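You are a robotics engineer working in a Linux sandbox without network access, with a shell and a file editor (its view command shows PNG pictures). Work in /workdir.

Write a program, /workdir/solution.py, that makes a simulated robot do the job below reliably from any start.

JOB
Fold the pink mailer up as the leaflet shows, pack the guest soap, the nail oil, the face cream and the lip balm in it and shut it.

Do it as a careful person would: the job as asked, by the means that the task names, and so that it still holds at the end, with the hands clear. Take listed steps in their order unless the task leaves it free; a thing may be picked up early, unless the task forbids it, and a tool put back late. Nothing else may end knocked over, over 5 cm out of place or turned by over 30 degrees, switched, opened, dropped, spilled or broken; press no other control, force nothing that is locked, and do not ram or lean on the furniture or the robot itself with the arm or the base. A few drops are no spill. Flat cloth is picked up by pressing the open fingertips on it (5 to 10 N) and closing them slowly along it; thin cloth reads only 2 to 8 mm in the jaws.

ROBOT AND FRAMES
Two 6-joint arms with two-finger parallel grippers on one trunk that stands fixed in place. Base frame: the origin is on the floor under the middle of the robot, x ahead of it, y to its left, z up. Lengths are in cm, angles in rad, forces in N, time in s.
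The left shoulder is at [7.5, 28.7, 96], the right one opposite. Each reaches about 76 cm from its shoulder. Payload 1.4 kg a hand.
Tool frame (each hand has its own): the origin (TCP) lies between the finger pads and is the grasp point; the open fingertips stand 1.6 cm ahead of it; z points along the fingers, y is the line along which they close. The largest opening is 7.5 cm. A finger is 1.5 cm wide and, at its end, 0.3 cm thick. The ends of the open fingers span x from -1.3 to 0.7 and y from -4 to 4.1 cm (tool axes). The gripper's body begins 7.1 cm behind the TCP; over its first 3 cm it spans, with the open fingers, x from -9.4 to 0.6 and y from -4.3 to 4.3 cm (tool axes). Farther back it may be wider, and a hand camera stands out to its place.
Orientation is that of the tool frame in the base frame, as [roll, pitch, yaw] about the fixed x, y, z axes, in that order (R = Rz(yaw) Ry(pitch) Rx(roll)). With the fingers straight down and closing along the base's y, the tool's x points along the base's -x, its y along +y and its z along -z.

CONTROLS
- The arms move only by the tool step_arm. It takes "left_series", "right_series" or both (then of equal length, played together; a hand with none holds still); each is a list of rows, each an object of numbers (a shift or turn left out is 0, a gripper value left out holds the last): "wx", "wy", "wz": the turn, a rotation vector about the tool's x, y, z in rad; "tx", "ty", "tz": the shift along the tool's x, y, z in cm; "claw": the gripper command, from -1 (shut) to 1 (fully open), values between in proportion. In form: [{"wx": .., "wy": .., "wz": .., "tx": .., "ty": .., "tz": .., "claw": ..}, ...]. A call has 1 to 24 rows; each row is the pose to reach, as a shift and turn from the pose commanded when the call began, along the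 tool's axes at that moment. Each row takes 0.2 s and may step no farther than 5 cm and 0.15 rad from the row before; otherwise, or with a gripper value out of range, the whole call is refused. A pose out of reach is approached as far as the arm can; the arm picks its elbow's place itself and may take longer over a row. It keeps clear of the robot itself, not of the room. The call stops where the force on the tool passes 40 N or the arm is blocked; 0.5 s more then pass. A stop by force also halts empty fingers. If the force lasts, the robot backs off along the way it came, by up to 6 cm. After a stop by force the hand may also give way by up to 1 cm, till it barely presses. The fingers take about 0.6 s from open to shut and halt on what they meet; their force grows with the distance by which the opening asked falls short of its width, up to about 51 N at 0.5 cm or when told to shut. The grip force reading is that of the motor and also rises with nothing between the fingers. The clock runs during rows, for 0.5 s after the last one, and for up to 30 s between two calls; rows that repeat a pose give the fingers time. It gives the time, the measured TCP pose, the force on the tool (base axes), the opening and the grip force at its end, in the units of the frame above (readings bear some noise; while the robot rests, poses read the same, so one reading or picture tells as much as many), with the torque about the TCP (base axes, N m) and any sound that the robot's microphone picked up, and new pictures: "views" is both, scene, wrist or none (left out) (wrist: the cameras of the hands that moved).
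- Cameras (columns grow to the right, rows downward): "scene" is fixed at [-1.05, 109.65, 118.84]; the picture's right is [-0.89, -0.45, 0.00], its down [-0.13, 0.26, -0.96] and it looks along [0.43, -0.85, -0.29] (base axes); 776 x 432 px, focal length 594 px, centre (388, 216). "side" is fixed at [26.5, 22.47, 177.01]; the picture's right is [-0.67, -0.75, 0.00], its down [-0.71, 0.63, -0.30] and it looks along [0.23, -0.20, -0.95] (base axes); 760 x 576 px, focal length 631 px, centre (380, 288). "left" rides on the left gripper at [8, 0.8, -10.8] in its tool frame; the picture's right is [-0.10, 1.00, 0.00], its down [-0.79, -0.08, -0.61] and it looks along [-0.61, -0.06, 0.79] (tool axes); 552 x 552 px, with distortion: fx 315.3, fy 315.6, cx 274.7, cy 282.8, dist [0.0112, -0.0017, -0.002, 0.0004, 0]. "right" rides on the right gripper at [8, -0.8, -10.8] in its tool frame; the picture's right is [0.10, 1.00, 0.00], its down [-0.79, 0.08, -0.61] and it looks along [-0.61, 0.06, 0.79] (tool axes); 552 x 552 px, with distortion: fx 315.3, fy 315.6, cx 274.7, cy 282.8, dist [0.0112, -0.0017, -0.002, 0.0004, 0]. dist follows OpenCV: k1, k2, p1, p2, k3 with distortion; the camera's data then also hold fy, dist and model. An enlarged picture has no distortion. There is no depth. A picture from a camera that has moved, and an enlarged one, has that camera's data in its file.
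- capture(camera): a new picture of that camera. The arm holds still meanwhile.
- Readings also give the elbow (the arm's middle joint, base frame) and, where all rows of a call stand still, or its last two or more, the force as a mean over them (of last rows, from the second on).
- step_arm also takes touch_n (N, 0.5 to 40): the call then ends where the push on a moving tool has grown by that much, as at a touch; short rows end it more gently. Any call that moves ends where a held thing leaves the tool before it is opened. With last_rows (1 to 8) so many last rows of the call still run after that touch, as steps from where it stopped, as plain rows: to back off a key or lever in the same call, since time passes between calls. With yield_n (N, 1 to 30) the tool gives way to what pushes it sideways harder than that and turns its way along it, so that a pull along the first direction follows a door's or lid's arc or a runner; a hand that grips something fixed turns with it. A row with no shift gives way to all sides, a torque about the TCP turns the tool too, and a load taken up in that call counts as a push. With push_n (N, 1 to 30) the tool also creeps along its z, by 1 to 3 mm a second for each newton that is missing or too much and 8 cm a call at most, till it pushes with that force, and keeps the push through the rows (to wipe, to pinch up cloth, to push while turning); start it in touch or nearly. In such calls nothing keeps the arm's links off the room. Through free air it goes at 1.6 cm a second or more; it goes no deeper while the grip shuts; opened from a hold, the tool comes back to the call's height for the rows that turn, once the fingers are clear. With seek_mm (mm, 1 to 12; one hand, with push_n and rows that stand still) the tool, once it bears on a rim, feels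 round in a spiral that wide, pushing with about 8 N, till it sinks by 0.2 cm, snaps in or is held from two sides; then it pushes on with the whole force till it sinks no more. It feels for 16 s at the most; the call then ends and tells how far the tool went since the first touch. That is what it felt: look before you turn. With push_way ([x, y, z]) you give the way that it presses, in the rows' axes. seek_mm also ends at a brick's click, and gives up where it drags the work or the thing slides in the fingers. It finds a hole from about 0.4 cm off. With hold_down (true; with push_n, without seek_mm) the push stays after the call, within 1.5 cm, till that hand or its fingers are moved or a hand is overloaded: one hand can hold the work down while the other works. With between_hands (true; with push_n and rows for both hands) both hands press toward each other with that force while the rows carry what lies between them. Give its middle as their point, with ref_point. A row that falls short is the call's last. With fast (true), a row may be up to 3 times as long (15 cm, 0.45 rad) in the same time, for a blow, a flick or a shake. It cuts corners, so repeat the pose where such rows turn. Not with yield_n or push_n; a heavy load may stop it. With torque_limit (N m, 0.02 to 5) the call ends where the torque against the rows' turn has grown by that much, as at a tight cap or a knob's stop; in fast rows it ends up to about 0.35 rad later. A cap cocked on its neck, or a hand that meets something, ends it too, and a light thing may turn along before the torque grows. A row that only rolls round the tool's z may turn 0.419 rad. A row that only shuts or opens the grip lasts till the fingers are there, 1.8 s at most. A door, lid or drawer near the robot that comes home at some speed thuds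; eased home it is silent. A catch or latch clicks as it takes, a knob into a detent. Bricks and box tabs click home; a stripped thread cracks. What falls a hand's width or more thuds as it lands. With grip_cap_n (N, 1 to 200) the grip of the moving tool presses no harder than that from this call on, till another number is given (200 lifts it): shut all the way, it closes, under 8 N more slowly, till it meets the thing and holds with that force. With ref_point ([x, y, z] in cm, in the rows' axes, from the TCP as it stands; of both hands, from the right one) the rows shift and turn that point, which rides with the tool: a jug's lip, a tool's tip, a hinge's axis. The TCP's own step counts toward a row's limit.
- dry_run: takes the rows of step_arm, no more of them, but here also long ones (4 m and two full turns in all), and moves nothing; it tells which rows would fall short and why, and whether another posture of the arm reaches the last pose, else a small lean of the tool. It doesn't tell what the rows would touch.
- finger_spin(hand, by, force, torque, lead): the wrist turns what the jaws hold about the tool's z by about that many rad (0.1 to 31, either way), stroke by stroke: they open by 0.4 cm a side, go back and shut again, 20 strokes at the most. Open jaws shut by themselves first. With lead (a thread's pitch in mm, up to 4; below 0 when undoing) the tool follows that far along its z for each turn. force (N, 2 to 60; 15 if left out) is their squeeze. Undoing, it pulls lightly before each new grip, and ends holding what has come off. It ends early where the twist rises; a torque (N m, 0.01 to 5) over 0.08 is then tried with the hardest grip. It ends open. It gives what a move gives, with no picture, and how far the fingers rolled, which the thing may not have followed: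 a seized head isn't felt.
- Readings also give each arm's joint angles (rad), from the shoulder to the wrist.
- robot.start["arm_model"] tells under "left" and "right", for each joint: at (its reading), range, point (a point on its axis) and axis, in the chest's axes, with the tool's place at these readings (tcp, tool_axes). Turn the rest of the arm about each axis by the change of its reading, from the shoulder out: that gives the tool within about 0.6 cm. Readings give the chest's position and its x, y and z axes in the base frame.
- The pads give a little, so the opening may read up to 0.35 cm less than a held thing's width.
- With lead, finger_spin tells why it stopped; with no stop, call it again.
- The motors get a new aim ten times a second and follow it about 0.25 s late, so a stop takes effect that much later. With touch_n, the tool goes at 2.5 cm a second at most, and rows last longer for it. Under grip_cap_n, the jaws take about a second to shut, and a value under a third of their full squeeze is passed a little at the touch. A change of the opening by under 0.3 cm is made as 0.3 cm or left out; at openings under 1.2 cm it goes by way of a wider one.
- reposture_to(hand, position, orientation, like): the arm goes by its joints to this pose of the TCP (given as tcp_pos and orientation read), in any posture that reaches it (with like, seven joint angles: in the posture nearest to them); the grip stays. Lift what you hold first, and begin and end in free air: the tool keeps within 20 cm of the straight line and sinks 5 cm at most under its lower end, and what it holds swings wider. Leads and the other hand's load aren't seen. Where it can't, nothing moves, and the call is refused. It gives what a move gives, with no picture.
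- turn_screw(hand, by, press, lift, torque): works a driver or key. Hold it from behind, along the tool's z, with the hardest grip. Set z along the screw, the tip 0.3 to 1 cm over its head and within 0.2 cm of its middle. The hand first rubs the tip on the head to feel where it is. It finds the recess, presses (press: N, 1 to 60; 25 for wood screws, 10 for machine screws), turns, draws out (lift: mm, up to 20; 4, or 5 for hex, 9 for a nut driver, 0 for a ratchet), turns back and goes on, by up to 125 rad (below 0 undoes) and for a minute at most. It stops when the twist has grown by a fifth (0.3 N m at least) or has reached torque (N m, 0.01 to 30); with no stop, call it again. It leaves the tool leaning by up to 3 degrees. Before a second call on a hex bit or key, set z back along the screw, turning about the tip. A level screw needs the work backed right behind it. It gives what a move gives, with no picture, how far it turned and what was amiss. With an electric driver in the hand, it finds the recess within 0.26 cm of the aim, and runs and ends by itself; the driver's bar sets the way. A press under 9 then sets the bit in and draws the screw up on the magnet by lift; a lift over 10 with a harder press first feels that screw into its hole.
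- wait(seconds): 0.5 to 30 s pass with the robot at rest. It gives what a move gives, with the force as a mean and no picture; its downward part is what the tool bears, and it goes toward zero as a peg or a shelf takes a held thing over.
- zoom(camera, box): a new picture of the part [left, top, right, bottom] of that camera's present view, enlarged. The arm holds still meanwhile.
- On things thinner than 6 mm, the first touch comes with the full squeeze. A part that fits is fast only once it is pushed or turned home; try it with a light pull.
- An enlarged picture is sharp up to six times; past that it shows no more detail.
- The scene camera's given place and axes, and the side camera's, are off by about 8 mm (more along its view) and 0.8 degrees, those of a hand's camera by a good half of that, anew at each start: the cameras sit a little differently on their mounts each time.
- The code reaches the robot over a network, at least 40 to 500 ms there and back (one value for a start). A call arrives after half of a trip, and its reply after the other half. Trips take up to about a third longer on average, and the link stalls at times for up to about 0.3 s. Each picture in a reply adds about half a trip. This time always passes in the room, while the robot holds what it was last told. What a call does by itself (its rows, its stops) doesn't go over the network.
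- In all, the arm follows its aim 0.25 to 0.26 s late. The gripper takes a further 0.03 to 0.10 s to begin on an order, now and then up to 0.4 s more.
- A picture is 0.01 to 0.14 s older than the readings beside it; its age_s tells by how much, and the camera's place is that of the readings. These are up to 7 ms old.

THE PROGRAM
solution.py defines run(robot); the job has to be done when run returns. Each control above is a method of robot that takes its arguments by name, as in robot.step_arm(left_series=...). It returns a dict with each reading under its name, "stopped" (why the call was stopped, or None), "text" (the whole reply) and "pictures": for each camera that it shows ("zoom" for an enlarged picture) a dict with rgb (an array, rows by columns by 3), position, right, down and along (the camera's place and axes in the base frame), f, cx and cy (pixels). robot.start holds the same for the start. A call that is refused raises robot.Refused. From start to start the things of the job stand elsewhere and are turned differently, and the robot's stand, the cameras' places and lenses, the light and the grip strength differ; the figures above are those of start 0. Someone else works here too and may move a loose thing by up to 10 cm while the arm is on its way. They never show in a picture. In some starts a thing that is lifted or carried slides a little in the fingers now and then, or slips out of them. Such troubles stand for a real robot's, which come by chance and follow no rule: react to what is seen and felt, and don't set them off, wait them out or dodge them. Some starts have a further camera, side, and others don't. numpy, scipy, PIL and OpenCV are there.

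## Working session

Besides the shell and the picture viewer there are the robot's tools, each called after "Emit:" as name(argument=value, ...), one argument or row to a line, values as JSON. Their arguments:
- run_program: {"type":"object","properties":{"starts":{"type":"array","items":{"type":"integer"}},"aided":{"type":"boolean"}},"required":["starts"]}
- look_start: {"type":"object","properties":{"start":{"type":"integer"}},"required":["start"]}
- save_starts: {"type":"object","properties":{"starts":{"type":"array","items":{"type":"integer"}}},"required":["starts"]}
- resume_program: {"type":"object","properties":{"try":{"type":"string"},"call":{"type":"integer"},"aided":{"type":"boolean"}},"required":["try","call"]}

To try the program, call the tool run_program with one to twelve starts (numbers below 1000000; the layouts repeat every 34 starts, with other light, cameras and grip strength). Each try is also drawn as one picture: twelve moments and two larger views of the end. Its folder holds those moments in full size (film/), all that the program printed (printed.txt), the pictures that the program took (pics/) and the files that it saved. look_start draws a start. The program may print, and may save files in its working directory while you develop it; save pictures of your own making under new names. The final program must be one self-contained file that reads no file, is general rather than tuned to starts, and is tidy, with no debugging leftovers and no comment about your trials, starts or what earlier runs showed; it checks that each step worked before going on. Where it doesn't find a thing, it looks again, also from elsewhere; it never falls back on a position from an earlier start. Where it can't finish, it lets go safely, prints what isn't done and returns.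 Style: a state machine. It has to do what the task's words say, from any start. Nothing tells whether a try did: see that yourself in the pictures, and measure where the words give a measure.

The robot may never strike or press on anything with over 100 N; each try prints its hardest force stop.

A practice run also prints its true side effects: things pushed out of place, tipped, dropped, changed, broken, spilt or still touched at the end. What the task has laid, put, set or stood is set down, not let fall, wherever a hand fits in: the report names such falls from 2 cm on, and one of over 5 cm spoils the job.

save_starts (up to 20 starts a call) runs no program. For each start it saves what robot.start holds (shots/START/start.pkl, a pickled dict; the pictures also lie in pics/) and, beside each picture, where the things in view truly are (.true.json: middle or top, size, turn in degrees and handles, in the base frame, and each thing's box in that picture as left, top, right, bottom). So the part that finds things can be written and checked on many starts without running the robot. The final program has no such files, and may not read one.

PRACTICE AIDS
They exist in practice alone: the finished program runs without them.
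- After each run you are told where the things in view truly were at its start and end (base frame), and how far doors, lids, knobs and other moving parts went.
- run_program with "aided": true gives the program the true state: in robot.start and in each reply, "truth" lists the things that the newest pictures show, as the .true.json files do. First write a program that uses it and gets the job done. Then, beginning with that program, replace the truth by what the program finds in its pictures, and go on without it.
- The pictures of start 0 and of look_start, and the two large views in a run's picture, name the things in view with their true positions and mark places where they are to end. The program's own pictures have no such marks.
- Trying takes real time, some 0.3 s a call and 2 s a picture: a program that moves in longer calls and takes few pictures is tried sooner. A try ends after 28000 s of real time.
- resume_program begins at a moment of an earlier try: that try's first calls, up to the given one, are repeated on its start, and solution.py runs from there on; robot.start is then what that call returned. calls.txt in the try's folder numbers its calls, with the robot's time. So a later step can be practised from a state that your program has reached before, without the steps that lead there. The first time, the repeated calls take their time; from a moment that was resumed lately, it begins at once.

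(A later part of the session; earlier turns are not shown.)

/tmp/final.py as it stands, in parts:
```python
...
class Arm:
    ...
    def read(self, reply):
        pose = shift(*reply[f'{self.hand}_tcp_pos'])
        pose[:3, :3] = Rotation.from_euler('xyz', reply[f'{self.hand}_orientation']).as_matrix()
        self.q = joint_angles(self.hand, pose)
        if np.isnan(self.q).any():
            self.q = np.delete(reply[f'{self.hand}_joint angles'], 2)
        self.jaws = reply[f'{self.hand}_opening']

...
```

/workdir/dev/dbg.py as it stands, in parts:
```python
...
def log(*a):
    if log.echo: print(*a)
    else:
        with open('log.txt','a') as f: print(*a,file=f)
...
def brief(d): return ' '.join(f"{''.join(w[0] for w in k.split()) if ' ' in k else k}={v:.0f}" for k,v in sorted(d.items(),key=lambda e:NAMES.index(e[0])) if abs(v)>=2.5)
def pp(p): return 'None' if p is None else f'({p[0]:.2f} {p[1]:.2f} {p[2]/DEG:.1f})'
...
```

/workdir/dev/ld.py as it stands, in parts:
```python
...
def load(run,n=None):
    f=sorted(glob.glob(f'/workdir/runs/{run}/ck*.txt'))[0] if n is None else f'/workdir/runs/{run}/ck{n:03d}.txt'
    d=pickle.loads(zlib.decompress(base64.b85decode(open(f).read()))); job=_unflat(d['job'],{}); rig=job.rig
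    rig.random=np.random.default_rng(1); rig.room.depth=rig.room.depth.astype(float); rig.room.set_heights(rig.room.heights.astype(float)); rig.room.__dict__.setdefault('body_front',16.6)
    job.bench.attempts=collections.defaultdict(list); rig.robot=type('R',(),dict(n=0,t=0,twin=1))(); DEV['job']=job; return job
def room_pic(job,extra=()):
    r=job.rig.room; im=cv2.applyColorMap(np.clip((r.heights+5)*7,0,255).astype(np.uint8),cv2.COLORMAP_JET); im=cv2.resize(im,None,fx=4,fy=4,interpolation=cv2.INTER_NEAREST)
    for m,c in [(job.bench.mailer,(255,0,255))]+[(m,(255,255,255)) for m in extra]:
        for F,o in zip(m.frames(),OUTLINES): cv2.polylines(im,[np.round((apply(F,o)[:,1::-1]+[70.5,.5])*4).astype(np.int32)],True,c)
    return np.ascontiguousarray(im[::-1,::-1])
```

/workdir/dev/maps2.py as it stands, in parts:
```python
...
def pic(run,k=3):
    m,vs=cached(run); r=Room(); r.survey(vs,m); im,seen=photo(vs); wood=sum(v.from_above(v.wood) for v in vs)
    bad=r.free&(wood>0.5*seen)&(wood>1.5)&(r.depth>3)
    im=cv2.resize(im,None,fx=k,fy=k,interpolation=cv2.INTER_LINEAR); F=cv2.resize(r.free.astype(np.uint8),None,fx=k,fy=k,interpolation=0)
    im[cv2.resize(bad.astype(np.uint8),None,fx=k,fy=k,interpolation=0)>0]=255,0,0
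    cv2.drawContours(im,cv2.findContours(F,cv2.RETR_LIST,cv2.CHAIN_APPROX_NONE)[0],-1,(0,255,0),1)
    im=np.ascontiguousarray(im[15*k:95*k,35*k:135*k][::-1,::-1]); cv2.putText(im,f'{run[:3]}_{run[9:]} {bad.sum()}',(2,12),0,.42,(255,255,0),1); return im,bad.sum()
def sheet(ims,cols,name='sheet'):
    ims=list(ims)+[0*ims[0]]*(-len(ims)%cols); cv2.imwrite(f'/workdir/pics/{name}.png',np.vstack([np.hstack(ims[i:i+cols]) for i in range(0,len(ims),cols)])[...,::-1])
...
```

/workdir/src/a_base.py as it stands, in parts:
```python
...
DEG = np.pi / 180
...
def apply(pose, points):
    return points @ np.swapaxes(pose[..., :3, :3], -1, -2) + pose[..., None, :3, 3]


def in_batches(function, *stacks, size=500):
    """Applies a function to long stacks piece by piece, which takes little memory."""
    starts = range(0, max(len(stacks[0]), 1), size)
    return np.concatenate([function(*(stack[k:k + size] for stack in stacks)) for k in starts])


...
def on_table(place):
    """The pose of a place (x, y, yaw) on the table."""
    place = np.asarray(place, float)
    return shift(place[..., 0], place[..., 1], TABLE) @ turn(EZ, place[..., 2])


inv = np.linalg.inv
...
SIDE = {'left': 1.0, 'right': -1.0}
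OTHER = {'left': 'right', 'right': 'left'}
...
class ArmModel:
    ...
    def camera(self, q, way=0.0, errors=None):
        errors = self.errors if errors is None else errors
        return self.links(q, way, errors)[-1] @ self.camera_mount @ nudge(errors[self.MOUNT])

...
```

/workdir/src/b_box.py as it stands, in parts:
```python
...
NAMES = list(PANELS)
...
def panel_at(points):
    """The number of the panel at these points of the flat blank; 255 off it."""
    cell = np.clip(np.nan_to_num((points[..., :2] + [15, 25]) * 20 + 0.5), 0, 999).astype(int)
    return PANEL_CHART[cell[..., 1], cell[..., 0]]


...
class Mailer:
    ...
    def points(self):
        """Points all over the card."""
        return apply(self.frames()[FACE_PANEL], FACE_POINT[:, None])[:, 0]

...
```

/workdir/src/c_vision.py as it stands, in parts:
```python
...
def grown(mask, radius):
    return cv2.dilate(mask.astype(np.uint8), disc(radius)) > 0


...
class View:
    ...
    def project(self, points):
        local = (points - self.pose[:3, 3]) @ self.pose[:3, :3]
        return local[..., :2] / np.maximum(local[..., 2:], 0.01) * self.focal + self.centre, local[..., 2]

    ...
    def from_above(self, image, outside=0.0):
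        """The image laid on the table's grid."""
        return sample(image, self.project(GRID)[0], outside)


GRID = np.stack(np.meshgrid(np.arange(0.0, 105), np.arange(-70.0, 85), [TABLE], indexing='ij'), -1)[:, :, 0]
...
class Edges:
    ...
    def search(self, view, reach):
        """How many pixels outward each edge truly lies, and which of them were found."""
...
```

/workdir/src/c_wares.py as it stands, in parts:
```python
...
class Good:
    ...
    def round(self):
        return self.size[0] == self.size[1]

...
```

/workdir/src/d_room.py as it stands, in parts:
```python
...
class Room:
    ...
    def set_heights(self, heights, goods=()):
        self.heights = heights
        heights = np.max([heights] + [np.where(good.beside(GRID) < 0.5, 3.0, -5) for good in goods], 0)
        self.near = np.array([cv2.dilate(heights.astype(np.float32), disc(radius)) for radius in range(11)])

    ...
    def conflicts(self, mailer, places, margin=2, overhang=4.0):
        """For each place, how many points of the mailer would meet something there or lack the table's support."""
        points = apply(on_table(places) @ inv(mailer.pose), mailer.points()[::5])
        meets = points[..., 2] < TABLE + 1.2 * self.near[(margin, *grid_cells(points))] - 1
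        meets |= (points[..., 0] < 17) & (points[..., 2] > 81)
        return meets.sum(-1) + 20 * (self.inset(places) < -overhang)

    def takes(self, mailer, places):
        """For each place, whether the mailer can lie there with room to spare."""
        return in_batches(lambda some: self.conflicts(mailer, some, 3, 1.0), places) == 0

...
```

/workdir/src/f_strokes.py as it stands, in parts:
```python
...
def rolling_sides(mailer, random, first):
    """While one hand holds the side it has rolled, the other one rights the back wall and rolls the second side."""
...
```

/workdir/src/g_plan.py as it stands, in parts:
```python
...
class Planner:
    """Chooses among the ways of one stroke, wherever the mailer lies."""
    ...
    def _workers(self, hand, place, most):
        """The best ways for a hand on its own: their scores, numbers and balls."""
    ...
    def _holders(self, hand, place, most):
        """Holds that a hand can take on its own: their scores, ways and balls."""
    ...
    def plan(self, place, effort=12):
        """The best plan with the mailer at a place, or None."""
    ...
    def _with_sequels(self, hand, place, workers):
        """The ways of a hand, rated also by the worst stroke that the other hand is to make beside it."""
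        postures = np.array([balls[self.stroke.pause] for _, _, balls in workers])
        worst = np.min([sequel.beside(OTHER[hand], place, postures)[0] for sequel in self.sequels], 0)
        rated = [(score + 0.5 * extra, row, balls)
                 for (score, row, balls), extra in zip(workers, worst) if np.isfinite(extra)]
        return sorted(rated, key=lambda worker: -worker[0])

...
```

```bash
cd /workdir && cat > /tmp/c.py <<'EOF'
exec(open('/workdir/dev/off.py').read()); LV=load_view
__name__='x'; exec(open('/workdir/dev/maps2.py').read())
run='084_start726532'; job=load(run)
fs=[f for f in sorted(glob.glob(f'/workdir/runs/{run}/view*.pkl')) if int(f.split('view')[-1][:-5])<=57]
A=[f for f in sorted(glob.glob('runs/083_start726532/pics/*.png')) if not '/000' in f][:23]
vs=[]
for f,a in zip(fs,A):
    d=pickle.load(open(f,'rb')); d['pic']['rgb']=cv2.imencode('.png',cv2.imread(a)[...,::-1])[1]; pickle.dump(d,open('/tmp/view1.pkl','wb'))
    v=LV('/tmp/view1.pkl'); v.pose=job.rig.arms[v.hand].model.camera(v.q,v.way); v.top=v.from_above(v.rgb).astype(np.uint8); vs.append(v)
cached=lambda r:(job.bench.mailer,vs)
im,bad=pic('083_start726532',4); print(bad)
m=job.bench.mailer; blank = panel_at(apply(inv(m.pose), GRID)) != 255; beside = grown(blank, 2) & ~blank
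wood=sum(v.from_above(v.wood) for v in vs); board=(wood>2)&(GRID[...,0]>35)&(GRID[...,0]<65)&(np.abs(GRID[...,1])<20)
ims=[im]
for k,view in enumerate(vs):
    P, count = ndimage.label(view.bare); pixels = view.project(GRID)[0]
    patches = ndimage.map_coordinates(P, [pixels[..., 1], pixels[..., 0]], order=0); ok=(np.bincount(patches[beside], minlength=count + 1) > 8); ok[0]=0
    t=ok[patches]; print(k,(t&board).sum(),end='; ')
    if (t&board).sum()>15: x=np.clip(view.rgb,0,255).astype(np.uint8); x[ok[P],1]=255; ims.append(cv2.resize(x,(400,320)))
print(job.rig.room.free[board].sum(),board.sum())
ims.append(cv2.resize(room_pic(job)[...,::-1],(400,320)))
sheet(ims,3)
EOF
timeout 300 python /tmp/c.py
```

```text
14
0 0; 1 0; 2 0; 3 0; 4 2; 5 0; 6 4; 7 0; 8 0; 9 0; 10 0; 11 6; 12 0; 13 0; 14 0; 15 0; 16 0; 17 0; 18 1; 19 0; 20 0; 21 0; 22 0; 14 294
```

```bash
cd /workdir; cat > dev/drags.py <<'EOF'
exec(open('/workdir/dev/off.py').read())
import os
def P(s): a=np.array([float(x) for x in re.search(r'\(([-\d. ]+)\)',s)[1].split()]); a[2]*=DEG; return a
for f in sorted(sum((glob.glob(f'/workdir/runs/{p}_start*/log.txt') for p in sys.argv[1:]),[])):
    L=open(f).read().splitlines(); last=None; d=os.path.dirname(f)
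    for i,l in enumerate(L):
        if 'SURVEY' in l: last=P(l.split('est')[1])
        if 'LOOK' in l: last=P(l)
        if 'drag to' in l and last is not None:
            try:
                rest=L[i+1:i+7]; c=[x for x in rest if 'confirm' in x][0]; g=P([x for x in rest if '->' in x][0]); lk=[x for x in rest if 'LOOK' in x][0]; e=P(lk); n=int(c.split()[1])
                v=pickle.load(open(glob.glob(f'{d}/view{n:03d}*.pkl')[0],'rb'))
            except Exception as x: continue
            s=f'{d[14:]:16} {n:3} {"box" if "front" in lk else "flat"} from{pp(last)} plan{pp(g-last)} got{pp(e-last)}'
            for b in (v['own'],v['other']):
                p=apply(inv(on_table(last)),b[:4].mean(0)[None]); a0,a1,a2=(apply(on_table(x),p)[0,:2] for x in (last,g,e)); s+=f' | pt{np.round(p[0,:2])} go{np.round(a1-a0)} err{np.round(a2-a1)}'
            print(re.sub(r'\.\d\d|\.(?=[ \]])','',s).replace('  ',' '))
EOF
timeout 200 python dev/drags.py '05*' '06*' '07*' '08*'
```

```text
054_start2    69 flat from(42 26 -5.5) plan(-3 -6 -0.1) got(-2 -4 1.1) | pt[ 3 14] go[-4 -6] err[1 2] | pt[ 0 -18] go[-4 -6] err[1 2]
054_start3    59 flat from(45 23 7.8) plan(-6 -11 3.3) got(-4 -9 1.4) | pt[15 7] go[ -7 -11] err[2 2] | pt[ -1 -15] go[ -5 -11] err[1 2]
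055_start10    55 flat from(44 31 23.5) plan(-6 -16 -34.0) got(2 -12 -3.4) | pt[-0 19] go[ 5 -15] err[-1 3] | pt[ -2 -18] go[-17 -17] err[18 4]
055_start13    57 flat from(51 31 116.0) plan(-4 -9 -2.7) got(-3 -7 -1.4) | pt[17 -8] go[ -4 -10] err[1 2] | pt[-3 16] go[-5 -9] err[1 2]
055_start13    66 flat from(47 23 114.6) plan(-9 -12 -19.3) got(-6 -10 -13.1) | pt[25 -1] go[ -1 -10] err[-0 2] | pt[-6 7] go[-12 -10] err[3 2]
055_start17    59 flat from(36 28 29.8) plan(-1 -8 -47.0) got(-1 -7 -31.2) | pt[16 3] go[ 3 -21] err[0 5] | pt[ -2 -14] go[-12 -8] err[ 4 -0]
055_start17    69 flat from(35 21 -1.4) plan(1 1 -12.3) got(1 0 -5.8) | pt[17 1] go[ 2 -3] err[-1 1] | pt[ -0 -18] go[-2 2] err[ 1 -1]
055_start6    58 flat from(38 11 34.7) plan(-2 -7 1.0) got(-1 -5 -1.0) | pt[24 1] go[-3 -7] err[1 2] | pt[-1 -8] go[-2 -8] err[1 2]
055_start8    59 flat from(48 15 73.7) plan(-9 -8 26.9) got(-6 -5 14.0) | pt[14 4] go[-16 -10] err[5 4] | pt[-9 -5] go[-5 -7] err[0 2]
057_start10    58 flat from(44 32 23.5) plan(-8 -6 -24.0) got(-4 -5 -4.2) | pt[2 9] go[-5 -6] err[1 1] | pt[ -2 -19] go[-16 -7] err[11 2]
057_start10    68 flat from(40 26 19.3) plan(-2 -6 -33.6) got(-1 -5 -24.1) | pt[ 0 19] go[ 9 -6] err[-2 1] | pt[ 2 -14] go[-10 -8] err[3 1]
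057_start11    57 flat from(49 16 8.6) plan(-6 -5 -29.3) got(-0 -4 -5.8) | pt[-2 15] go[ 1 -5] err[-0 1] | pt[ -3 -15] go[-14 -3] err[12 -1]
057_start11    67 flat from(49 12 2.8) plan(-10 -1 -10.1) got(-6 -1 -3.9) | pt[ 3 18] go[-7 -2] err[2 1] | pt[ 2 -10] go[-12 -2] err[5 0]
057_start14    56 flat from(45 18 44.2) plan(-7 -10 52.1) got(-6 -7 35.2) | pt[15 4] go[-21 -9] err[5 4] | pt[-10 -8] go[ 3 -7] err[-2 1]
057_start14    84 flat from(39 10 79.0) plan(-1 -3 14.3) got(-1 -1 7.2) | pt[19 -2] go[-7 -2] err[3 2] | pt[ -3 -14] go[-1 0] err[-0 0]
057_start14   127 flat from(37 9 86.2) plan(-3 -0 11.8) got(-2 -0 4.4) | pt[21 1] go[-7 -1] err[3 1] | pt[-6 -4] go[-2 0] err[ 0 -0]
057_start14   153 flat from(35 9 90.7) plan(4 -1 -12.9) got(3 -1 -7.8) | pt[14 4] go[ 8 -1] err[-2 -0] | pt[-8 -5] go[ 3 -3] err[0 0]
057_start14   178 flat from(39 7 82.9) plan(1 -0 -9.7) got(1 -0 -8.7) | pt[ 9 -11] go[ 3 -3] err[-0 0] | pt[-9 7] go[0 1] err[-0 0]
057_start7    61 flat from(43 10 41.5) plan(-8 4 -41.6) got(-7 1 -24.1) | pt[10 5] go[-3 -1] err[-1 0] | pt[ -2 -18] go[-21  1] err[ 7 -2]
057_start7    71 flat from(36 12 17.4) plan(4 -4 -34.8) got(0 -2 -13.8) | pt[-1 12] go[12 -3] err[-9 2] | pt[ -2 -14] go[-3 -3] err[1 0]
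057_start7    81 flat from(37 9 3.6) plan(-3 2 -2.1) got(-2 1 -1.8) | pt[6 5] go[-3 2] err[ 1 -1] | pt[ -2 -19] go[-4 2] err[ 1 -1]
057_start9    59 flat from(40 20 -0.4) plan(-6 -5 -19.0) got(-3 -4 -11.5) | pt[-0 15] go[-1 -6] err[1 2] | pt[ 1 -16] go[-11 -5] err[4 1]
062_start19   212 box from(31 20 -4.5) plan(9 -3 -8.2) got(6 -1 -7.7) | pt[-0 17] go[12 -4] err[-3 2] | pt[ 3 -19] go[ 7 -3] err[-3 2]
062_start20    56 flat from(43 31 -2.0) plan(-7 1 -30.3) got(-5 0 -19.2) | pt[ 3 18] go[ 1 -3] err[-0 1] | pt[ 3 -17] go[-16  3] err[ 6 -2]
062_start20    67 flat from(38 31 -21.2) plan(-1 0 -15.5) got(-0 -0 -8.9) | pt[-3 12] go[ 1 -1] err[-0 0] | pt[ 2 -12] go[-5 1] err[ 2 -1]
062_start21    57 flat from(43 25 4.4) plan(-1 -2 -35.4) got(-1 -1 -24.1) | pt[-0 9] go[ 4 -3] err[-2 2] | pt[ -2 -15] go[-10  1] err[ 2 -1]
062_start44    55 flat from(44 32 23.5) plan(-4 -12 -38.5) got(2 -10 -9.2) | pt[ 3 15] go[ 6 -14] err[-1 4] | pt[ -3 -19] go[-17 -12] err[16 1]
062_start44    65 flat from(46 21 14.3) plan(-7 -4 -32.8) got(-5 -5 -23.3) | pt[ 9 10] go[ -2 -10] err[1 2] | pt[ 0 -15] go[-16 -5] err[ 4 -1]
062_start48    57 flat from(45 18 44.1) plan(-5 -1 -55.8) got(-2 -0 -28.2) | pt[-3 18] go[10 6] err[-5 -1] | pt[-6 -7] go[-13  2] err[ 6 -2]
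062_start48    67 flat from(43 18 15.9) plan(-4 -0 -34.3) got(-3 -0 -17.5) | pt[ 2 10] go[ 1 -2] err[-2 1] | pt[ -1 -15] go[-13  0] err[ 5 -1]
062_start51    61 flat from(36 28 29.7) plan(-2 -17 71.4) got(-4 -12 45.4) | pt[20 -2] go[-22 -5] err[7 3] | pt[-8 -3] go[ 8 -18] err[-6 3]
062_start51    71 flat from(32 16 75.1) plan(1 -6 26.2) got(0 -4 13.9) | pt[14 2] go[-5 -7] err[2 2] | pt[-9 -6] go[ 6 -4] err[-3 0]
062_start51   107 flat from(33 11 89.0) plan(4 -0 15.4) got(1 0 6.4) | pt[ 18 -11] go[-1 2] err[ 1 -1] | pt[-4 -1] go[5 0] err[-3 0]
062_start51   157 flat from(35 11 95.3) plan(2 -1 19.0) got(0 -1 9.7) | pt[15 -9] go[-3 -0] err[ 1 -0] | pt[-5 6] go[ 5 -3] err[-3 1]
068_start13    58 flat from(51 31 116.0) plan(-5 -15 15.6) got(-4 -11 12.6) | pt[17 -6] go[-10 -16] err[2 4] | pt[-0 18] go[ -3 -19] err[1 4]
068_start13    68 flat from(46 20 128.6) plan(-2 -6 -0.4) got(-1 -4 1.1) | pt[16 -3] go[-2 -6] err[0 1] | pt[-3 13] go[-2 -6] err[1 1]
068_start14    56 flat from(45 18 44.2) plan(-5 0 -66.1) got(-4 -6 -24.8) | pt[17 -2] go[ -5 -18] err[3 5] | pt[ -9 -10] go[-18  8] err[ 8 -13]
068_start14    66 flat from(41 12 19.4) plan(-2 5 -37.8) got(-2 3 -18.0) | pt[ 1 18] go[10 5] err[-7 -0] | pt[ -4 -10] go[-9 8] err[ 3 -3]
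068_start21    57 flat from(43 25 4.5) plan(-5 -2 -32.8) got(-4 -1 -25.2) | pt[17 10] go[ -2 -13] err[1 3] | pt[ 4 -12] go[-13 -3] err[3 0]
068_start48    57 flat from(45 18 44.1) plan(-12 -9 50.2) got(-8 -5 22.7) | pt[17 -2] go[-25 -3] err[12 1] | pt[-9 -2] go[ -4 -10] err[-0 3]
068_start48    67 flat from(37 13 66.8) plan(3 -2 33.8) got(2 -2 19.4) | pt[ 9 10] go[-2 -8] err[1 3] | pt[ -9 -11] go[9 3] err[-3 -2]
068_start51    60 flat from(36 28 29.7) plan(1 -5 -57.6) got(0 -4 -34.9) | pt[22 -2] go[ -0 -26] err[2 9] | pt[ 0 -14] go[-12 -6] err[4 0]
068_start51    70 flat from(37 24 -5.2) plan(4 1 -45.2) got(-0 2 -12.0) | pt[-0 17] go[16 -5] err[-12  7] | pt[ 1 -10] go[-3 4] err[ 1 -1]
068_start6    58 flat from(38 11 34.7) plan(-5 -7 1.1) got(-3 -6 2.2) | pt[19 9] go[-6 -8] err[1 2] | pt[-8 -9] go[-5 -8] err[2 2]
068_start8    59 flat from(48 15 73.7) plan(-8 -8 28.0) got(-7 -5 26.4) | pt[ 16 -10] go[-16 -3] err[2 3] | pt[-7 2] go[-5 -9] err[1 3]
071_start34    59 flat from(38 15 1.1) plan(-1 2 -28.3) got(-0 2 -16.8) | pt[-2 18] go[7 2] err[-3 0] | pt[ 0 -10] go[-7 4] err[ 3 -1]
071_start34    80 flat from(38 17 -15.8) plan(0 -3 -4.6) got(0 -2 -2.3) | pt[20 -2] go[-0 -5] err[0 2] | pt[ -1 -16] go[-1 -3] err[0 1]
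071_start35    57 flat from(42 18 0.3) plan(-7 -5 -33.0) got(-5 -5 -21.9) | pt[20 4] go[ -8 -17] err[3 4] | pt[ 2 -14] go[-15 -4] err[ 5 -1]
071_start36    61 flat from(42 26 -5.5) plan(-2 0 -23.7) got(-1 0 -15.0) | pt[19 7] go[-2 -8] err[1 3] | pt[ 1 -13] go[-8 1] err[ 3 -1]
071_start36    70 flat from(40 26 -20.5) plan(5 -6 -17.3) got(3 -3 -7.3) | pt[-4 6] go[ 8 -6] err[-4 3] | pt[ -0 -19] go[ 1 -4] err[0 1]
071_start37    60 flat from(45 23 7.8) plan(-6 -3 -30.0) got(-4 -3 -20.6) | pt[16 8] go[ -4 -12] err[2 3] | pt[ 0 -13] go[-13 -3] err[ 4 -0]
071_start37    81 flat from(47 17 -12.8) plan(-9 -4 17.7) got(-7 -3 17.3) | pt[ 9 11] go[-13 -2] err[2 1] | pt[ 4 -7] go[-7 -3] err[2 1]
071_start38    58 flat from(41 14 -4.7) plan(-4 -1 -8.9) got(-3 -1 -7.3) | pt[16 10] go[-3 -4] err[1 1] | pt[ 3 -13] go[-6 -1] err[1 0]
071_start49    59 flat from(34 8 1.1) plan(-0 0 32.4) got(-1 0 22.2) | pt[9 7] go[-6 3] err[ 2 -0] | pt[ 0 -17] go[8 3] err[-3 -1]
071_start85    58 flat from(36 28 29.7) plan(0 -18 80.7) got(-6 -13 46.0) | pt[20 -4] go[-22 -6] err[5 4] | pt[-9 -9] go[ 15 -12] err[-12  0]
071_start85    68 flat from(29 15 75.7) plan(11 -4 31.2) got(7 -3 20.1) | pt[24 4] go[-1 -7] err[-0 2] | pt[-10 -6] go[17 -1] err[-6 -1]
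075_start40    55 flat from(38 11 34.7) plan(-2 -7 1.0) got(-1 -5 -1.7) | pt[20 -6] go[-3 -7] err[1 1] | pt[-6 -2] go[-2 -8] err[1 2]
075_start41    61 flat from(43 10 41.5) plan(-4 -6 47.1) got(-3 -4 30.5) | pt[19 4] go[-19 -3] err[6 2] | pt[-9 -4] go[ 3 -7] err[-2 2]
075_start42    59 flat from(48 15 73.7) plan(-2 -7 25.9) got(-2 -5 16.4) | pt[18 -7] go[-10 -4] err[3 1] | pt[-7 3] go[ 0 -9] err[-1 3]
075_start43    59 flat from(40 20 -0.4) plan(-2 -3 -30.4) got(-0 -2 -15.8) | pt[ 1 14] go[ 4 -6] err[-1 3] | pt[ -3 -14] go[-9 0] err[ 5 -1]
075_start45    58 flat from(49 16 8.6) plan(-6 -5 -29.3) got(-4 -4 -19.2) | pt[ 3 17] go[ 2 -8] err[-0 2] | pt[ 0 -15] go[-14 -5] err[ 5 -0]
075_start45    68 flat from(45 11 -10.6) plan(-2 -4 -22.5) got(-1 -3 -16.6) | pt[-8 11] go[ 3 -3] err[-1 1] | pt[ 2 -16] go[-8 -3] err[2 0]
075_start45    89 flat from(50 8 -32.4) plan(-9 0 7.8) got(-7 0 4.1) | pt[-0 14] go[-11  2] err[ 3 -0] | pt[ 2 -12] go[-8 0] err[2 0]
080_start28    69 flat from(52 29 9.5) plan(-5 -3 -54.1) got(-2 -6 -14.8) | pt[17 7] go[ -4 -20] err[4 9] | pt[-4 -8] go[-11  2] err[ 7 -8]
080_start28    79 flat from(50 22 -5.3) plan(-1 9 -77.7) got(3 -0 -14.4) | pt[-3 15] go[15 -1] err[-8 -0] | pt[ 4 -10] go[-13 15] err[ 14 -16]
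080_start28    91 flat from(53 22 -19.7) plan(-7 8 -61.9) got(0 -3 -6.2) | pt[-0 18] go[ 4 -6] err[-2 2] | pt[ 2 -6] go[-13 12] err[ 14 -15]
080_start28   102 flat from(54 18 -25.9) plan(-7 7 -16.1) got(-3 5 -6.1) | pt[-1 19] go[-3 5] err[ 1 -1] | pt[-1 -9] go[-9 9] err[ 5 -4]
080_start28   117 flat from(50 23 -31.9) plan(-4 5 -50.3) got(0 -3 -7.4) | pt[-3 19] go[ 6 -7] err[-3 2] | pt[ 3 -5] go[-9 8] err[ 9 -11]
084_start726532  62 flat from(43 31 -2.0) plan(-7 3 -35.5) got(-5 1 -21.9) | pt[18 7] go[-7 -9] err[3 3] | pt[-1 -8] go[-12  5] err[ 4 -3]
084_start726532  73 flat from(37 32 -23.9) plan(-2 0 -9.7) got(-1 0 -4.8) | pt[ 3 14] go[-1 -1] err[0 0] | pt[ 1 -10] go[-4 1] err[ 2 -1]
084_start726532 215 box from(29 24 -1.9) plan(6 9 22.2) got(5 7 20.3) | pt[ 0 18] go[-1 9] err[ 0 -2] | pt[ 3 -14] go[11 12] err[-1 -3]Traceback (most recent call last):
  File "/workdir/dev/drags.py", line 8, in <module>
    if 'LOOK' in l: last=P(l)
                         ~^^^
  File "/workdir/dev/drags.py", line 3, in P
    def P(s): a=np.array([float(x) for x in re.search(r'\(([-\d. ]+)\)',s)[1].split()]); a[2]*=DEG; return a
                                            ~~~~~~~~~~~~~~~~~~~~~~~~~~~~~~^^^
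TypeError: 'NoneType' object is not subscriptable
```

```bash
cd /workdir
cat > /tmp/c.py <<'EOF'
exec(open('/workdir/dev/ld.py').read())
job=load('084_start726532',299); b=job.bench; rig=job.rig; m=b.mailer; room=rig.room
print(pp(m.place),brief({k:m[k] for k in NAMES}), len(m.points()))
t=time.time(); P=rig.random.uniform([24, -4, -130 * DEG], [54, 36, 150 * DEG], (5000, 3)); print(room.takes(m,P).sum(),time.time()-t)
for side in SIDE:
    t=time.time(); st=rolling_sides(m,rig.random,side); pl=Planner(rig,st); print(side,len(pl.ways),[len(s.ways) for s in pl.sequels],time.time()-t)
    P=rig.random.uniform([26, 0, -60 * DEG], [48, 32, 120 * DEG], (12000, 3)); P=P[in_batches(lambda s:room.conflicts(m,s,2,3.0),P)==0][:900]; T=room.takes(m,P); t=time.time()
    S=np.array([(p.score if (p:=pl.plan(x,4)) else -99) for x in P]); print(len(P),T.sum(),(S>-99).sum(),(S[T]>-99).sum(),time.time()-t)
    print([(pp(P[k]),round(S[k],1),int(T[k])) for k in np.argsort(-S)[:14] if S[k]>-99])
    print([(pp(P[k]),round(S[k],1)) for k in np.argsort(-S) if S[k]>-99 and T[k]][:14])
cv2.imwrite('/workdir/pics/sheet.png',room_pic(job))
EOF
timeout 550 python /tmp/c.py 2>&1 | sed 's/np.float64//g'; grep -n "def rolling_sides" -A22 src/f_strokes.py; python dev/sum.py 084 726532 286 400 | cut -c1-220
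```

```text
(37.84 31.20 16.3) front=70 back=69 lfe=88 lbe=82 lo=29 rfe=86 rbe=86 ro=29 1516
998 0.08183860778808594
left 116 [102, 251] 0.294661283493042
900 662 1 1 42.48542928695679
[('(37.65 23.05 4.4)', (-2.8), 1)]
[('(37.65 23.05 4.4)', (-2.8))]
right 121 [80, 280] 0.27818965911865234
900 684 0 0 36.45333480834961
[]
[]
490:def rolling_sides(mailer, random, first):
491-    """While one hand holds the side it has rolled, the other one rights the back wall and rolls the second side."""
492-    stroke, second = rolling_side(mailer, random, first), OTHER[first]
493-    upright = righting(stroke.keys[stroke.pause].shape, random, second)
494-    designs = [pressing_ridge] * int(mailer.curled(second)) + [rolling_side]
495-    stroke.sequels = [upright] + [design(upright.latest.shape, random, second) for design in designs]
496-    return stroke
497-
498-
499-def pressing_ridge(mailer, random, side):
500-    """The inner finger presses the top of a side down; the outer one stands that side up if it has sprung open."""
501-    stroke = Roll(mailer, random, 2000, touched=side_parts(side), behind=5, pace=0.8)
502-    stroke.aim(side, (-20, 45))
503-    start, lean = stroke.start, stroke.between(57, 67)
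504-    stroke.costs += np.abs(lean - 63) / 30
505-    upright, tip = (90, *start[1:]), 8.9 + 6.4j - 1.4 * np.exp(1j * (90 - lean) * DEG)
506-    if mailer.rolled(side):
507-        for height in (3, 0.6):
508-            stroke.move(start, tip + height * 1j, lean, 5.2)
509-    else:
510-        for low in (17.5 + 4j, 16.3 + 0.7j, 13.5 + 0.7j) if start[0] < 42 else (stroke.point(start, 12) + 5 + 3j,):
511-            stroke.move(start, low, lean, WIDE, finger=1)
512-        for now, offset, force in ((max(start[0], 42), 1.2, 0), (72, 0.2, -2), (90, 0, -4)):
== 084_start726532
[l-0.33 @273] > 286  lo=30
tilting r [l-0.06 @286] > 299  ro=29
rolls r T:299 hands cannot get at mailer; > 303  lid=-3
rolls r T:303 hands cannot get at mailer; > 307  lid=0 lt=3
rolls r T:307 hands cannot get at mailer; > 311  
rolls r T:311 hands cannot get at mailer; > 315  
rolls l carry > 328  (37 23 2) 
[l-2.97 @328] <click, click> > 372  front=87 back=88 lo=52 lt=37 rbe=90 ro=90 li=68 rt=93 ri=86 ERR rt+12
ridge r carry > 383  (40 22 -17) front=90 tuck=3 rw=5 ERR rt+12 ri-12
[r-0.08 @383] > 398  tuck=0 lt=41 rw=0 ERR lt+6 li-6 rfe-5
```

```bash
cd /workdir && sed -n 400,490p src/f_strokes.py; cat > /tmp/c.py <<'EOF'
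exec(open('/workdir/dev/ld.py').read())
job=load('084_start726532',299); b=job.bench; rig=job.rig; m=b.mailer; room=rig.room
import copy
empty=copy.copy(room); empty.set_heights(np.where(room.depth<0,-5,0.))
for side in SIDE:
    st=rolling_sides(m,rig.random,side); pl=Planner(rig,st)
    print(side,'first; per cell: takes?, [L work, L seq, R hold | R work, R seq, L hold], score')
    for x,y in ((33,10),(33,16),(33,22),(36,16),(36,22),(40,22),(40,27)):
        s=f'({x},{y}) '
        for yaw in (-90,-60,-30,-10,5,20,40,60,90,120):
            p=np.array([x,y,yaw*DEG]); s+=f' {yaw}{"+" if room.takes(m,p[None])[0] else "~" if room.conflicts(m,p,2,3.)==0 else "-"}'
            for h in SIDE:
                w=pl._workers(h,p,8); s+=(h[0].upper() if w else '.')+''.join('s' if q._workers(OTHER[h],p,4) else '.' for q in pl.sequels)+('S' if w and pl._with_sequels(h,p,w) else '.')+('h' if np.isfinite(pl._holders(OTHER[h],p,100)[0]).any() else '.')
            r=pl.plan(p,8); s+=f'{r.score:.1f}' if r else ''
        print(s)
EOF
timeout 550 python /tmp/c.py 2>&1; for r in 062_start20; do python dev/sum.py 062 20 0 900 | grep -E "carry|drag|rolls" -A1 | cut -c1-150; done
```

```text
    """The fingers hold the front wall upright and press it on the table."""
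    stroke = taking_front(work.mailer, work.random, 1500)
    stroke.move(work.mailer.changed({'front': 92}), force=-3 * EZ)
    stroke.hold_during(work.keys, 15)
    stroke.add(force=0.0)
    return stroke.leave()


class Roll(Stroke):
    """A hand works on a side flap. Points and forces are complex numbers: outward is real, upward imaginary."""

    def aim(self, side, pitches):
        self.side, self.sign, self.names = side, SIDE[side], [f'{side} {part}' for part in FLAP]
        self.start = np.array([self.mailer[name] for name in self.names])
        self.u, self.pitch, self.twist = self.between(-1, 1.5), -self.sign * self.between(*pitches), self.either(0, 180)
        self.latest.shape = self.mailer.changed({'front': 90})
        self.holding = holding_front

    def shaped(self, angles):
        return self.mailer.changed({'front': 90, 'back': max(self.mailer['back'], 85), **dict(zip(self.names, angles))})

    def point(self, angles, v):
        """The place of a point on the flap's outer face."""
        at = self.shaped(angles).frame(self.names[2 * (v > 15.5)]) @ [0, self.sign * v, -CARD / 2, 1]
        return complex(self.sign * at[1], at[2])

    def move(self, angles, tip, lean=0.0, opening=0.0, force=0j, finger=-1, **changes):
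        """Puts the tip of the inner (-1) or the outer (1) finger at a point."""
        pose = hand_pose(spot(self.u, self.sign * tip.real, tip.imag), heading_of(self.sign * EY), lean, self.pitch,
                         self.twist, finger * opening / 2)
        self.add(shape=self.shaped(angles), pose=pose, opening=opening, force=[0, self.sign * force.real, force.imag],
                 **changes)

    def push(self, angles, force, opening, slant=0.0, offset=0j, **changes):
        """The inner finger pushes on the flap near its edge."""
        rise = sum(angles)
        lean = slant * np.interp(rise, [100, 220], [1, 0])
        bite = np.interp(rise, [90, 150], [1.8, 1.3]) + 1j * np.interp(rise, [150, 190], [0.3, 0])
        tip = self.point(angles, 21.37) + offset - np.exp(1j * np.maximum(90 - lean, rise) * DEG) * bite
        self.move(angles, tip, lean, opening,
                  force * (1j - np.interp(rise, [45, 75], [1.5, 0])) * np.exp(1j * rise * DEG), **changes)

    def curl(self, slant):
        """Scoops a straight flap up and bends it over the ears."""
        start = self.start
        if not self.mailer.rolled(OTHER[self.side]):
            releasing(drawing_up(self, self.side, 4), 4.5)
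        self.push(start, 0, 0, slant, -3 + 4j, touched=self.names, behind=4.5, pace=1.6)
        self.push(start, 0, 0, slant, 2.5 + 4j)
        sagged = max(start[0] - 14, 11)
        self.push((sagged, *start[1:]), 0, 0, slant, 2.0, pace=1.0)
        for now in np.r_[sagged, steps(sagged, 90, 15)]:
            self.push((now, *start[1:] + 5 * (now > sagged)), 0.8, np.interp(now, [45, 90], [0, 5]), slant, pace=0.8)
        for angles, force in (((91, 22, 8), 1.6), ((91, 45, 12), 1.8), ((90, 70, 16), 2.0), ((89, 88, 24), 2.0)):
            if sum(angles) > 90 + sum(start[1:]):
                self.push(angles, force, 7.0, slant, pace=0.7, steered=True)

    def stand_up(self, slant):
        """The outer finger stands a curled flap up, and the inner one comes down on it."""
        start = self.start
        self.move(start, self.point(start, 13.3) + 3 + 7j, slant, WIDE, finger=1, touched=side_parts(self.side),
                  behind=5)
        for now, offset, force in ((start[0], 3, 0), (start[0], 1, 0), (75, 0.3, -1.2), (90, 0, -2.2)):
            self.move((now, *start[1:]), self.point((now, *start[1:]), 13.3) + offset, slant, WIDE, force, 1, pace=0.8)
        self.move((90, 50, 66), 5.0 + 4.9j, 15, 4.7, -2.5)


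def rolling_side(mailer, random, side):
    """A side flap is pushed up and over the ears, and the fingers close on the double wall and press down.

    Once both walls stand upright, they press so hard that they slide and draw the tabs into their slots.
    """
    stroke = Roll(mailer, random, 2000)
    stroke.aim(side, (5, 45))
    if mailer.rolled(side):
        for tip in (7.3 + 9.5j, 7.3 + 1.8j):
            stroke.move(stroke.start, tip, 0, 3.4, touched=side_parts(side), behind=5)
    else:
        (stroke.stand_up if mailer.curled(side) else stroke.curl)(stroke.between(15, 40))
        for angles, tip, force in (((90, 80, 48), 5.3 + 3.5j, -1.5 - 2.5j), ((90, 85, 60), 5.7 + 2j, -3.5j),
                                   ((90, 85, 68), 6.1 + 1.3j, -2j)):
            stroke.move(angles, tip, 0, 9.6 - tip.real, force, touched=side_parts(side), steered=True, pace=0.5)
    stroke.move((90, 70, 110), 8.6 + 1.7j, 0, 0.78, -1, steered=False, dwell=1.5, pace=0.5)
    stroke.hold_during([], 21 if any(map(mailer.rolled, SIDE)) else 14)
    stroke.add(force=0.0)
    for opening, tip in ((1.6, 9.8 + 1.7j), (7.0, 9.9 + 1.9j), (7.0, 9.9 + 5j), (7.0, 12 + 10j)):
        stroke.move((90, 80, 100), tip, 0, opening, finger=1, pace=1.0)
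    return stroke


def rolling_sides(mailer, random, first):
left first; per cell: takes?, [L work, L seq, R hold | R work, R seq, L hold], score
(33,10)  -90-......s... -60-L........h -30-L...h....h -10~.......... 5-.......... 20-.ss.h.s..h 40-....h....h 60-....h....h 90-.s..h....h 120-....h....h
(33,16)  -90-.......... -60-L......... -30-L...h....h -10~.......... 5-.......... 20-.ss.h.s..h 40-.s..h.s..h 60-.s..h.s..h 90-....h....h 120-....h....h
(33,22)  -90-.......... -60-L......... -30-L......... -10~.......... 5+.......... 20~.ss.h.s..h 40-.s..h.s..h 60-.s....s..h 90-.........h 120-.........h
(36,16)  -90~......s..h -60~.........h -30~L...h....h -10-L...h....h 5-LssSh.s..h-3.5 20-....h....h 40-.s..h.s..h 60-.s..h.s..h 90~....h....h 120~....h....h
(36,22)  -90+......s..h -60~.........h -30~L...h....h -10+L...h....h 5~.ss.h....h 20~.s..h.s..h 40~.s..h.s..h 60~.s....s..h 90+......s..h 120~.........h
(40,22)  -90+......s..h -60+......s..h -30+L...h....h -10-Ls..h.ss.h 5-LssSh.s..h-1.9 20-Ls..h.s..h 40-.s....s..h 60+......s..h 90+......s..h 120+.........h
(40,27)  -90+......s..h -60+......s..h -30+L...h....h -10+L...h.ss.h 5+Ls..h.s..h 20+Ls..h.s..h 40+.s....s..h 60+......s..h 90+......s..h 120+.........h
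right first; per cell: takes?, [L work, L seq, R hold | R work, R seq, L hold], score
(33,10)  -90-......s..h -60-......ss.h -30-....h.ss.h -10~....h....h 5-.......... 20-....hR.... 40-....h..... 60-....h..... 90-.s........ 120-.s..h....h
(33,16)  -90-......s..h -60-......ss.h -30-......ss.h -10~.......... 5-.......... 20-....hR.... 40-....h..... 60-....h..... 90-.s........ 120-.s..h....h
(33,22)  -90-......s..h -60-......ss.h -30-......ss.h -10~.......... 5+.......... 20~L....R.... 40-.......... 60-.......... 90-.s..h..... 120-.s..h....h
(36,16)  -90~......s..h -60~......s..h -30~......ss.h -10-....hR...h 5-....hR...h 20-....h....h 40-....h....h 60-....h.s..h 90~.s..h....h 120~.s..h....h
(36,22)  -90+......s..h -60~......s..h -30~......ss.h -10+.........h 5~L....R...h 20~.........h 40~.........h 60~......s..h 90+.s..h....h 120~.s..h....h
(40,22)  -90+......s..h -60+......s..h -30+......ss.h -10-L.....ss.h 5-L.....ss.h 20-.........h 40-......s..h 60+.s....s..h 90+.s..h....h 120+.s..h....h
(40,27)  -90+......s..h -60+......s..h -30+......ss.h -10+L.....ss.h 5+......ss.h 20+.........h 40+.........h 60+......s..h 90+.s....s..h 120+.s..h....h
turning_page drag > 62  (38 32 -21) 
drag > 72  (37 32 -30) 
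[l-1.52 @72] > 94  front=63 back=35
--
ear l back ear carry > 155  (33 9 -4) 
[l-0.74 @155] > 169  back=71 lbe=85
ear r front ear carry > 182  (40 32 6) 
[r-0.35 @182] > 198  rfe=85
ear r back ear carry > 209  (33 33 5) 
carry > 221  (40 30 -35) 
[r-0.73 @221] > 235  back=72 rbe=85
--
tilting r carry > 258  (41 19 -32) rfe=82
[l-0.00 @258] > 270  rfe=85 ro=30
rolls r carry > 281  (38 22 -5) 
carry > 293  (40 22 -1) lt=3
[r-2.98 @293] <click, click> > 339  front=91 back=88 lbe=90 lo=90 lt=93 rfe=88 rbe=4 ro=51 li=86 rt=46 ri=62 ERR lt+12 rbe-81 rt+9 ri-8
--
ridge r carry > 368  (37 32 12) front=90 lbe=71 lo=92 rbe=29 ri=60 ERR rfe+5 rbe-56 rt+11 ri-10
[r-0.50 @368] > 383  lfe=85 lo=89 ro=53 rt=60 ERR lfe-5 ri-5
roll r carry > 394  (35 18 8) lbe=83 rt=65 ri=54 ERR lbe-6 rt+9 ri-9
[r-1.12 @394] <click, click> > 413  rbe=83 ro=88 rt=93 ri=86 ERR rbe-7 rt+12 ri-13
ridge r carry > 425  (37 30 19)  ERR lfe-5 lbe-5 rt+12
[r-0.14 @425] > 441   ERR rbe-5
pack guest soap locate carry > 457  (33 18 0) 
pack guest soap locate take packed pack nail oil locate carry > 489  (36 17 21) 
pack nail oil locate take packed pack face cream locate take packed pack lip balm locate take T:538 left arm cannot reach; > 544  
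pack lip balm locate take packed tuck carry > 571  (38 18 11) 
[r-0.61 @571] > 586  tuck=56
--
wing r carry > 619  (38 19 30) 
[r-1.01 @619] > 640  rw=88
shutting carry > 651  (37 17 40) 
[l-0.31 @651] > 666  tuck=89 lid=90
```

```bash
cd /workdir && cat > /tmp/c.py <<'EOF'
import glob,re,collections
fails=collections.Counter(); out=[]
for f in sorted(glob.glob('runs/0[678]*/log.txt')+glob.glob('runs/057*/log.txt')):
    last=None; cur=None
    for l in open(f):
        if 'LOOK' in l and '(' in l: last=re.search(r'\(([-\d. ]+)\)',l)
        if l.startswith('--'): cur=l.split()[1]
        if 'cannot get at' in l: fails[f.split('/')[1][:3]+f.split('start')[1][:-8].rjust(7,'_'),cur]+=1
        if cur=='rolling_sides' and 'call' in l and 'score' in l.lower()+'score' and not re.search('carry|drag|pull',l) and last:
            out.append(f.split('start')[1][:-8]+':'+','.join(str(round(float(x))) for x in last[1].split())+'='+(re.search(r'-\d\.\d',l) or ['?'])[0]); cur=None
print(' '.join(out)); print(dict(fails))
EOF
python /tmp/c.py; sed -n 1,125p src/f_strokes.py
```

```text
10:40,13,-6=-1.7 10:39,15,15=-2.7 10:40,15,18=-1.9 10:39,16,16=-2.3 10:38,14,10=-2.7 10:42,16,25=-2.9 10:42,15,26=-3.6 10:42,16,27=-3.2 10:44,14,27=-3.1 10:45,14,28=-3.4 10:42,15,22=-3.9 10:42,13,11=-3.4 10:42,14,2=-2.9 10:43,14,2=-3.4 10:43,17,29=-4.0 11:42,8,15=-2.0 16:45,2,14=-1.8 46:43,1,13=-1.7 7:39,12,7=-1.9 9:38,8,0=-1.8 10:39,21,15=-2.4 14:48,13,24=-1.7 19:41,19,-2=-1.8 20:40,22,-1=-2.9 21:41,14,-14=-1.7 44:39,18,1=-1.8 46:42,12,-1=-1.7 48:42,19,15=-1.3 34:41,12,-4=-1.4 35:47,8,16=-1.5 36:39,17,-6=-1.9 37:41,10,-3=-1.5 38:45,11,10=-1.5 49:46,10,-14=-1.4 85:38,18,-4=-1.5 39:43,16,9=-1.4 40:46,12,19=-1.7 41:45,12,5=-2.0 42:40,10,-12=-1.5 43:42,7,-12=-1.6 45:48,7,9=-1.5 56:45,19,25=-1.6 28:45,16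,8=-1.3 726532:37,23,2=-2.9 826518:47,7,9=-1.4 886020:43,19,13=-1.3
{('057_____14', 'rolling_sides'): 25, ('062_____51', 'raising_back'): 17, ('072_____34', 'folding_tuck'): 25, ('080_____28', 'turning_page'): 1, ('084_726532', 'rolling_sides'): 4}


# ---------------------------------------------------------------- strokes

def hand_pose(at, heading=0, lean=0, pitch=0, twist=0, outer=0):
    """The tool poses that put the fingertips at a point; angles are in degrees.

    The heading (from v) tells which way is outward. The hand leans that way, pitches in the plane of its
    fingers and twists about its own axis. The point lies `outer` cm outward of the middle between the tips.
    """
    corner = 0.6 * np.abs(np.sin(pitch * DEG))
    return (shift(*np.transpose(at)) @ turn(EZ, heading * DEG) @ turn(EX, -lean * DEG) @ shift(0, -outer, corner)
            @ turn(EY, pitch * DEG) @ shift(z=TIP) @ turn(EZ, twist * DEG) @ DOWN)


def spot(u, v, z):
    return np.column_stack(np.broadcast_arrays(u, v, z))


def steps(first, last, most):
    """Evenly spaced values after the first, up to the last."""
    return np.linspace(first, last, int(np.ceil(abs(last - first) / most)) + 1)[1:]


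def heading_of(direction):
    return np.arctan2(-direction[0], direction[1]) / DEG


def rest_angle(angle, dwell=0.0):
    """Where a crease springs back to after it was held at an angle for so long."""
    return (0.66 - 0.12 * np.exp(-dwell / 7)) * (angle - 12)


def effort(rest, angle):
    """The share of its full moment with which a crease that rests at one angle resists being held at another."""
    return np.clip((angle - rest) / (12 + 0.6 * rest), -1, 1)


def side_parts(side):
    return [name for name in NAMES if side in name and 'wing' not in name]


def card_gaps(mailer, touched, behind, poses, openings):
    """How far hands stay from the card, but for fingertips on the touched panels; gaps near the tips count for more."""
    back, radii = BEHIND_TIP[:len(HAND_BALLS)], HAND_BALLS[:, 3]
    balls = hand_balls(mailer.pose @ poses, openings)
    distance = np.minimum(mailer.distance(balls, [name for name in NAMES if name not in touched]),
                          np.where(back > behind, mailer.distance(balls, touched), np.inf))
    return ((distance - radii) * np.clip(7 / back, 1, 3)).min(-1)


def swept(shapes):
    """The shapes that the mailer has on its way through these, about ten degrees apart."""
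    passed = shapes[:1]
    for last, shape in zip(shapes, shapes[1:]):
        count = np.abs(shape.angles - last.angles).max() // (3 * DEG) * (shape.lying == last.lying)
        for angles in subdivided([last.angles, shape.angles], [count + 1]):
            near = 9 * DEG if (angles != shape.angles).any() else 4 * DEG
            if all(np.abs(angles - other.angles).max() > near for other in passed):
                passed.append(Mailer(shape.place, angles, shape.lying))
    return passed


@dataclasses.dataclass
class Key:
    """A moment of a stroke: the mailer's shape, and pose, opening and push for each of the stroke's ways."""
    shape: Mailer
    pose: np.ndarray = None
    opening: np.ndarray = 0.0
    force: np.ndarray = 0.0
    touched: tuple = ()
    behind: float = 4.5
    pace: float = 1.0
    dwell: float = 0.0
    held: bool = True
    steered: bool = False
    pinched: bool = False
    home: bool = False


class Stroke:
    """Many ways for a hand to make one stroke on the mailer, while the other hand may hold it down."""

    def __init__(self, mailer, random, count, **first):
        self.mailer, self.random, self.count = mailer, random, count
        self.holding = holding_down
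        self.latest, self.keys, self.pause = Key(mailer, **first), [], None
        self.gaps, self.costs = np.full(count, 9.0), np.zeros(count)
        self.suits, self.sequels = dict.fromkeys(SIDE, np.zeros(count)), []
        self.inset = -np.inf  # how far from the table's edge the mailer should stand

    def between(self, low, high):
        return self.random.uniform(low, high, self.count)

    def either(self, *values):
        return self.random.choice(values, self.count)

    def add(self, **changes):
        key = self.latest = dataclasses.replace(self.latest,
                                                **{'dwell': 0.0, 'pinched': False, 'home': False, **changes})
        key.opening, key.force = np.broadcast_to(key.opening, self.count), np.broadcast_to(key.force, (self.count, 3))
        self.keys.append(key)
        if changes.keys() & {'shape', 'pose', 'opening'}:
            self.keep_clear(key.shape)

    def hold_during(self, work, force):
        """The hand presses down, and pauses while the other one works."""
        self.add(force=self.latest.force * [1, 1, 0] - force * EZ, pace=1.3)
        self.pause = len(self.keys) - 1
        for shape in swept([key.shape for key in work if key.held]):
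            self.keep_clear(shape)

    def keep_clear(self, shape):
        key, clear = self.latest, self.gaps > 0
        gaps = functools.partial(card_gaps, shape, key.touched, key.behind)
        self.gaps[clear] = np.minimum(self.gaps[clear], in_batches(gaps, key.pose[clear], key.opening[clear]))

    def attitudes(self):
        return self.keys[len(self.keys) // 2].pose[:, :3, :3]

    def shun(self, attempts):
        """Ways count for less the more often a hand has been tried in much the same attitude."""
        for hand in SIDE:
            alike = sum(np.exp(-2.5 * ((self.attitudes() - attitude)**2).sum((1, 2)))
                        for used, attitude in attempts if used == hand)
```

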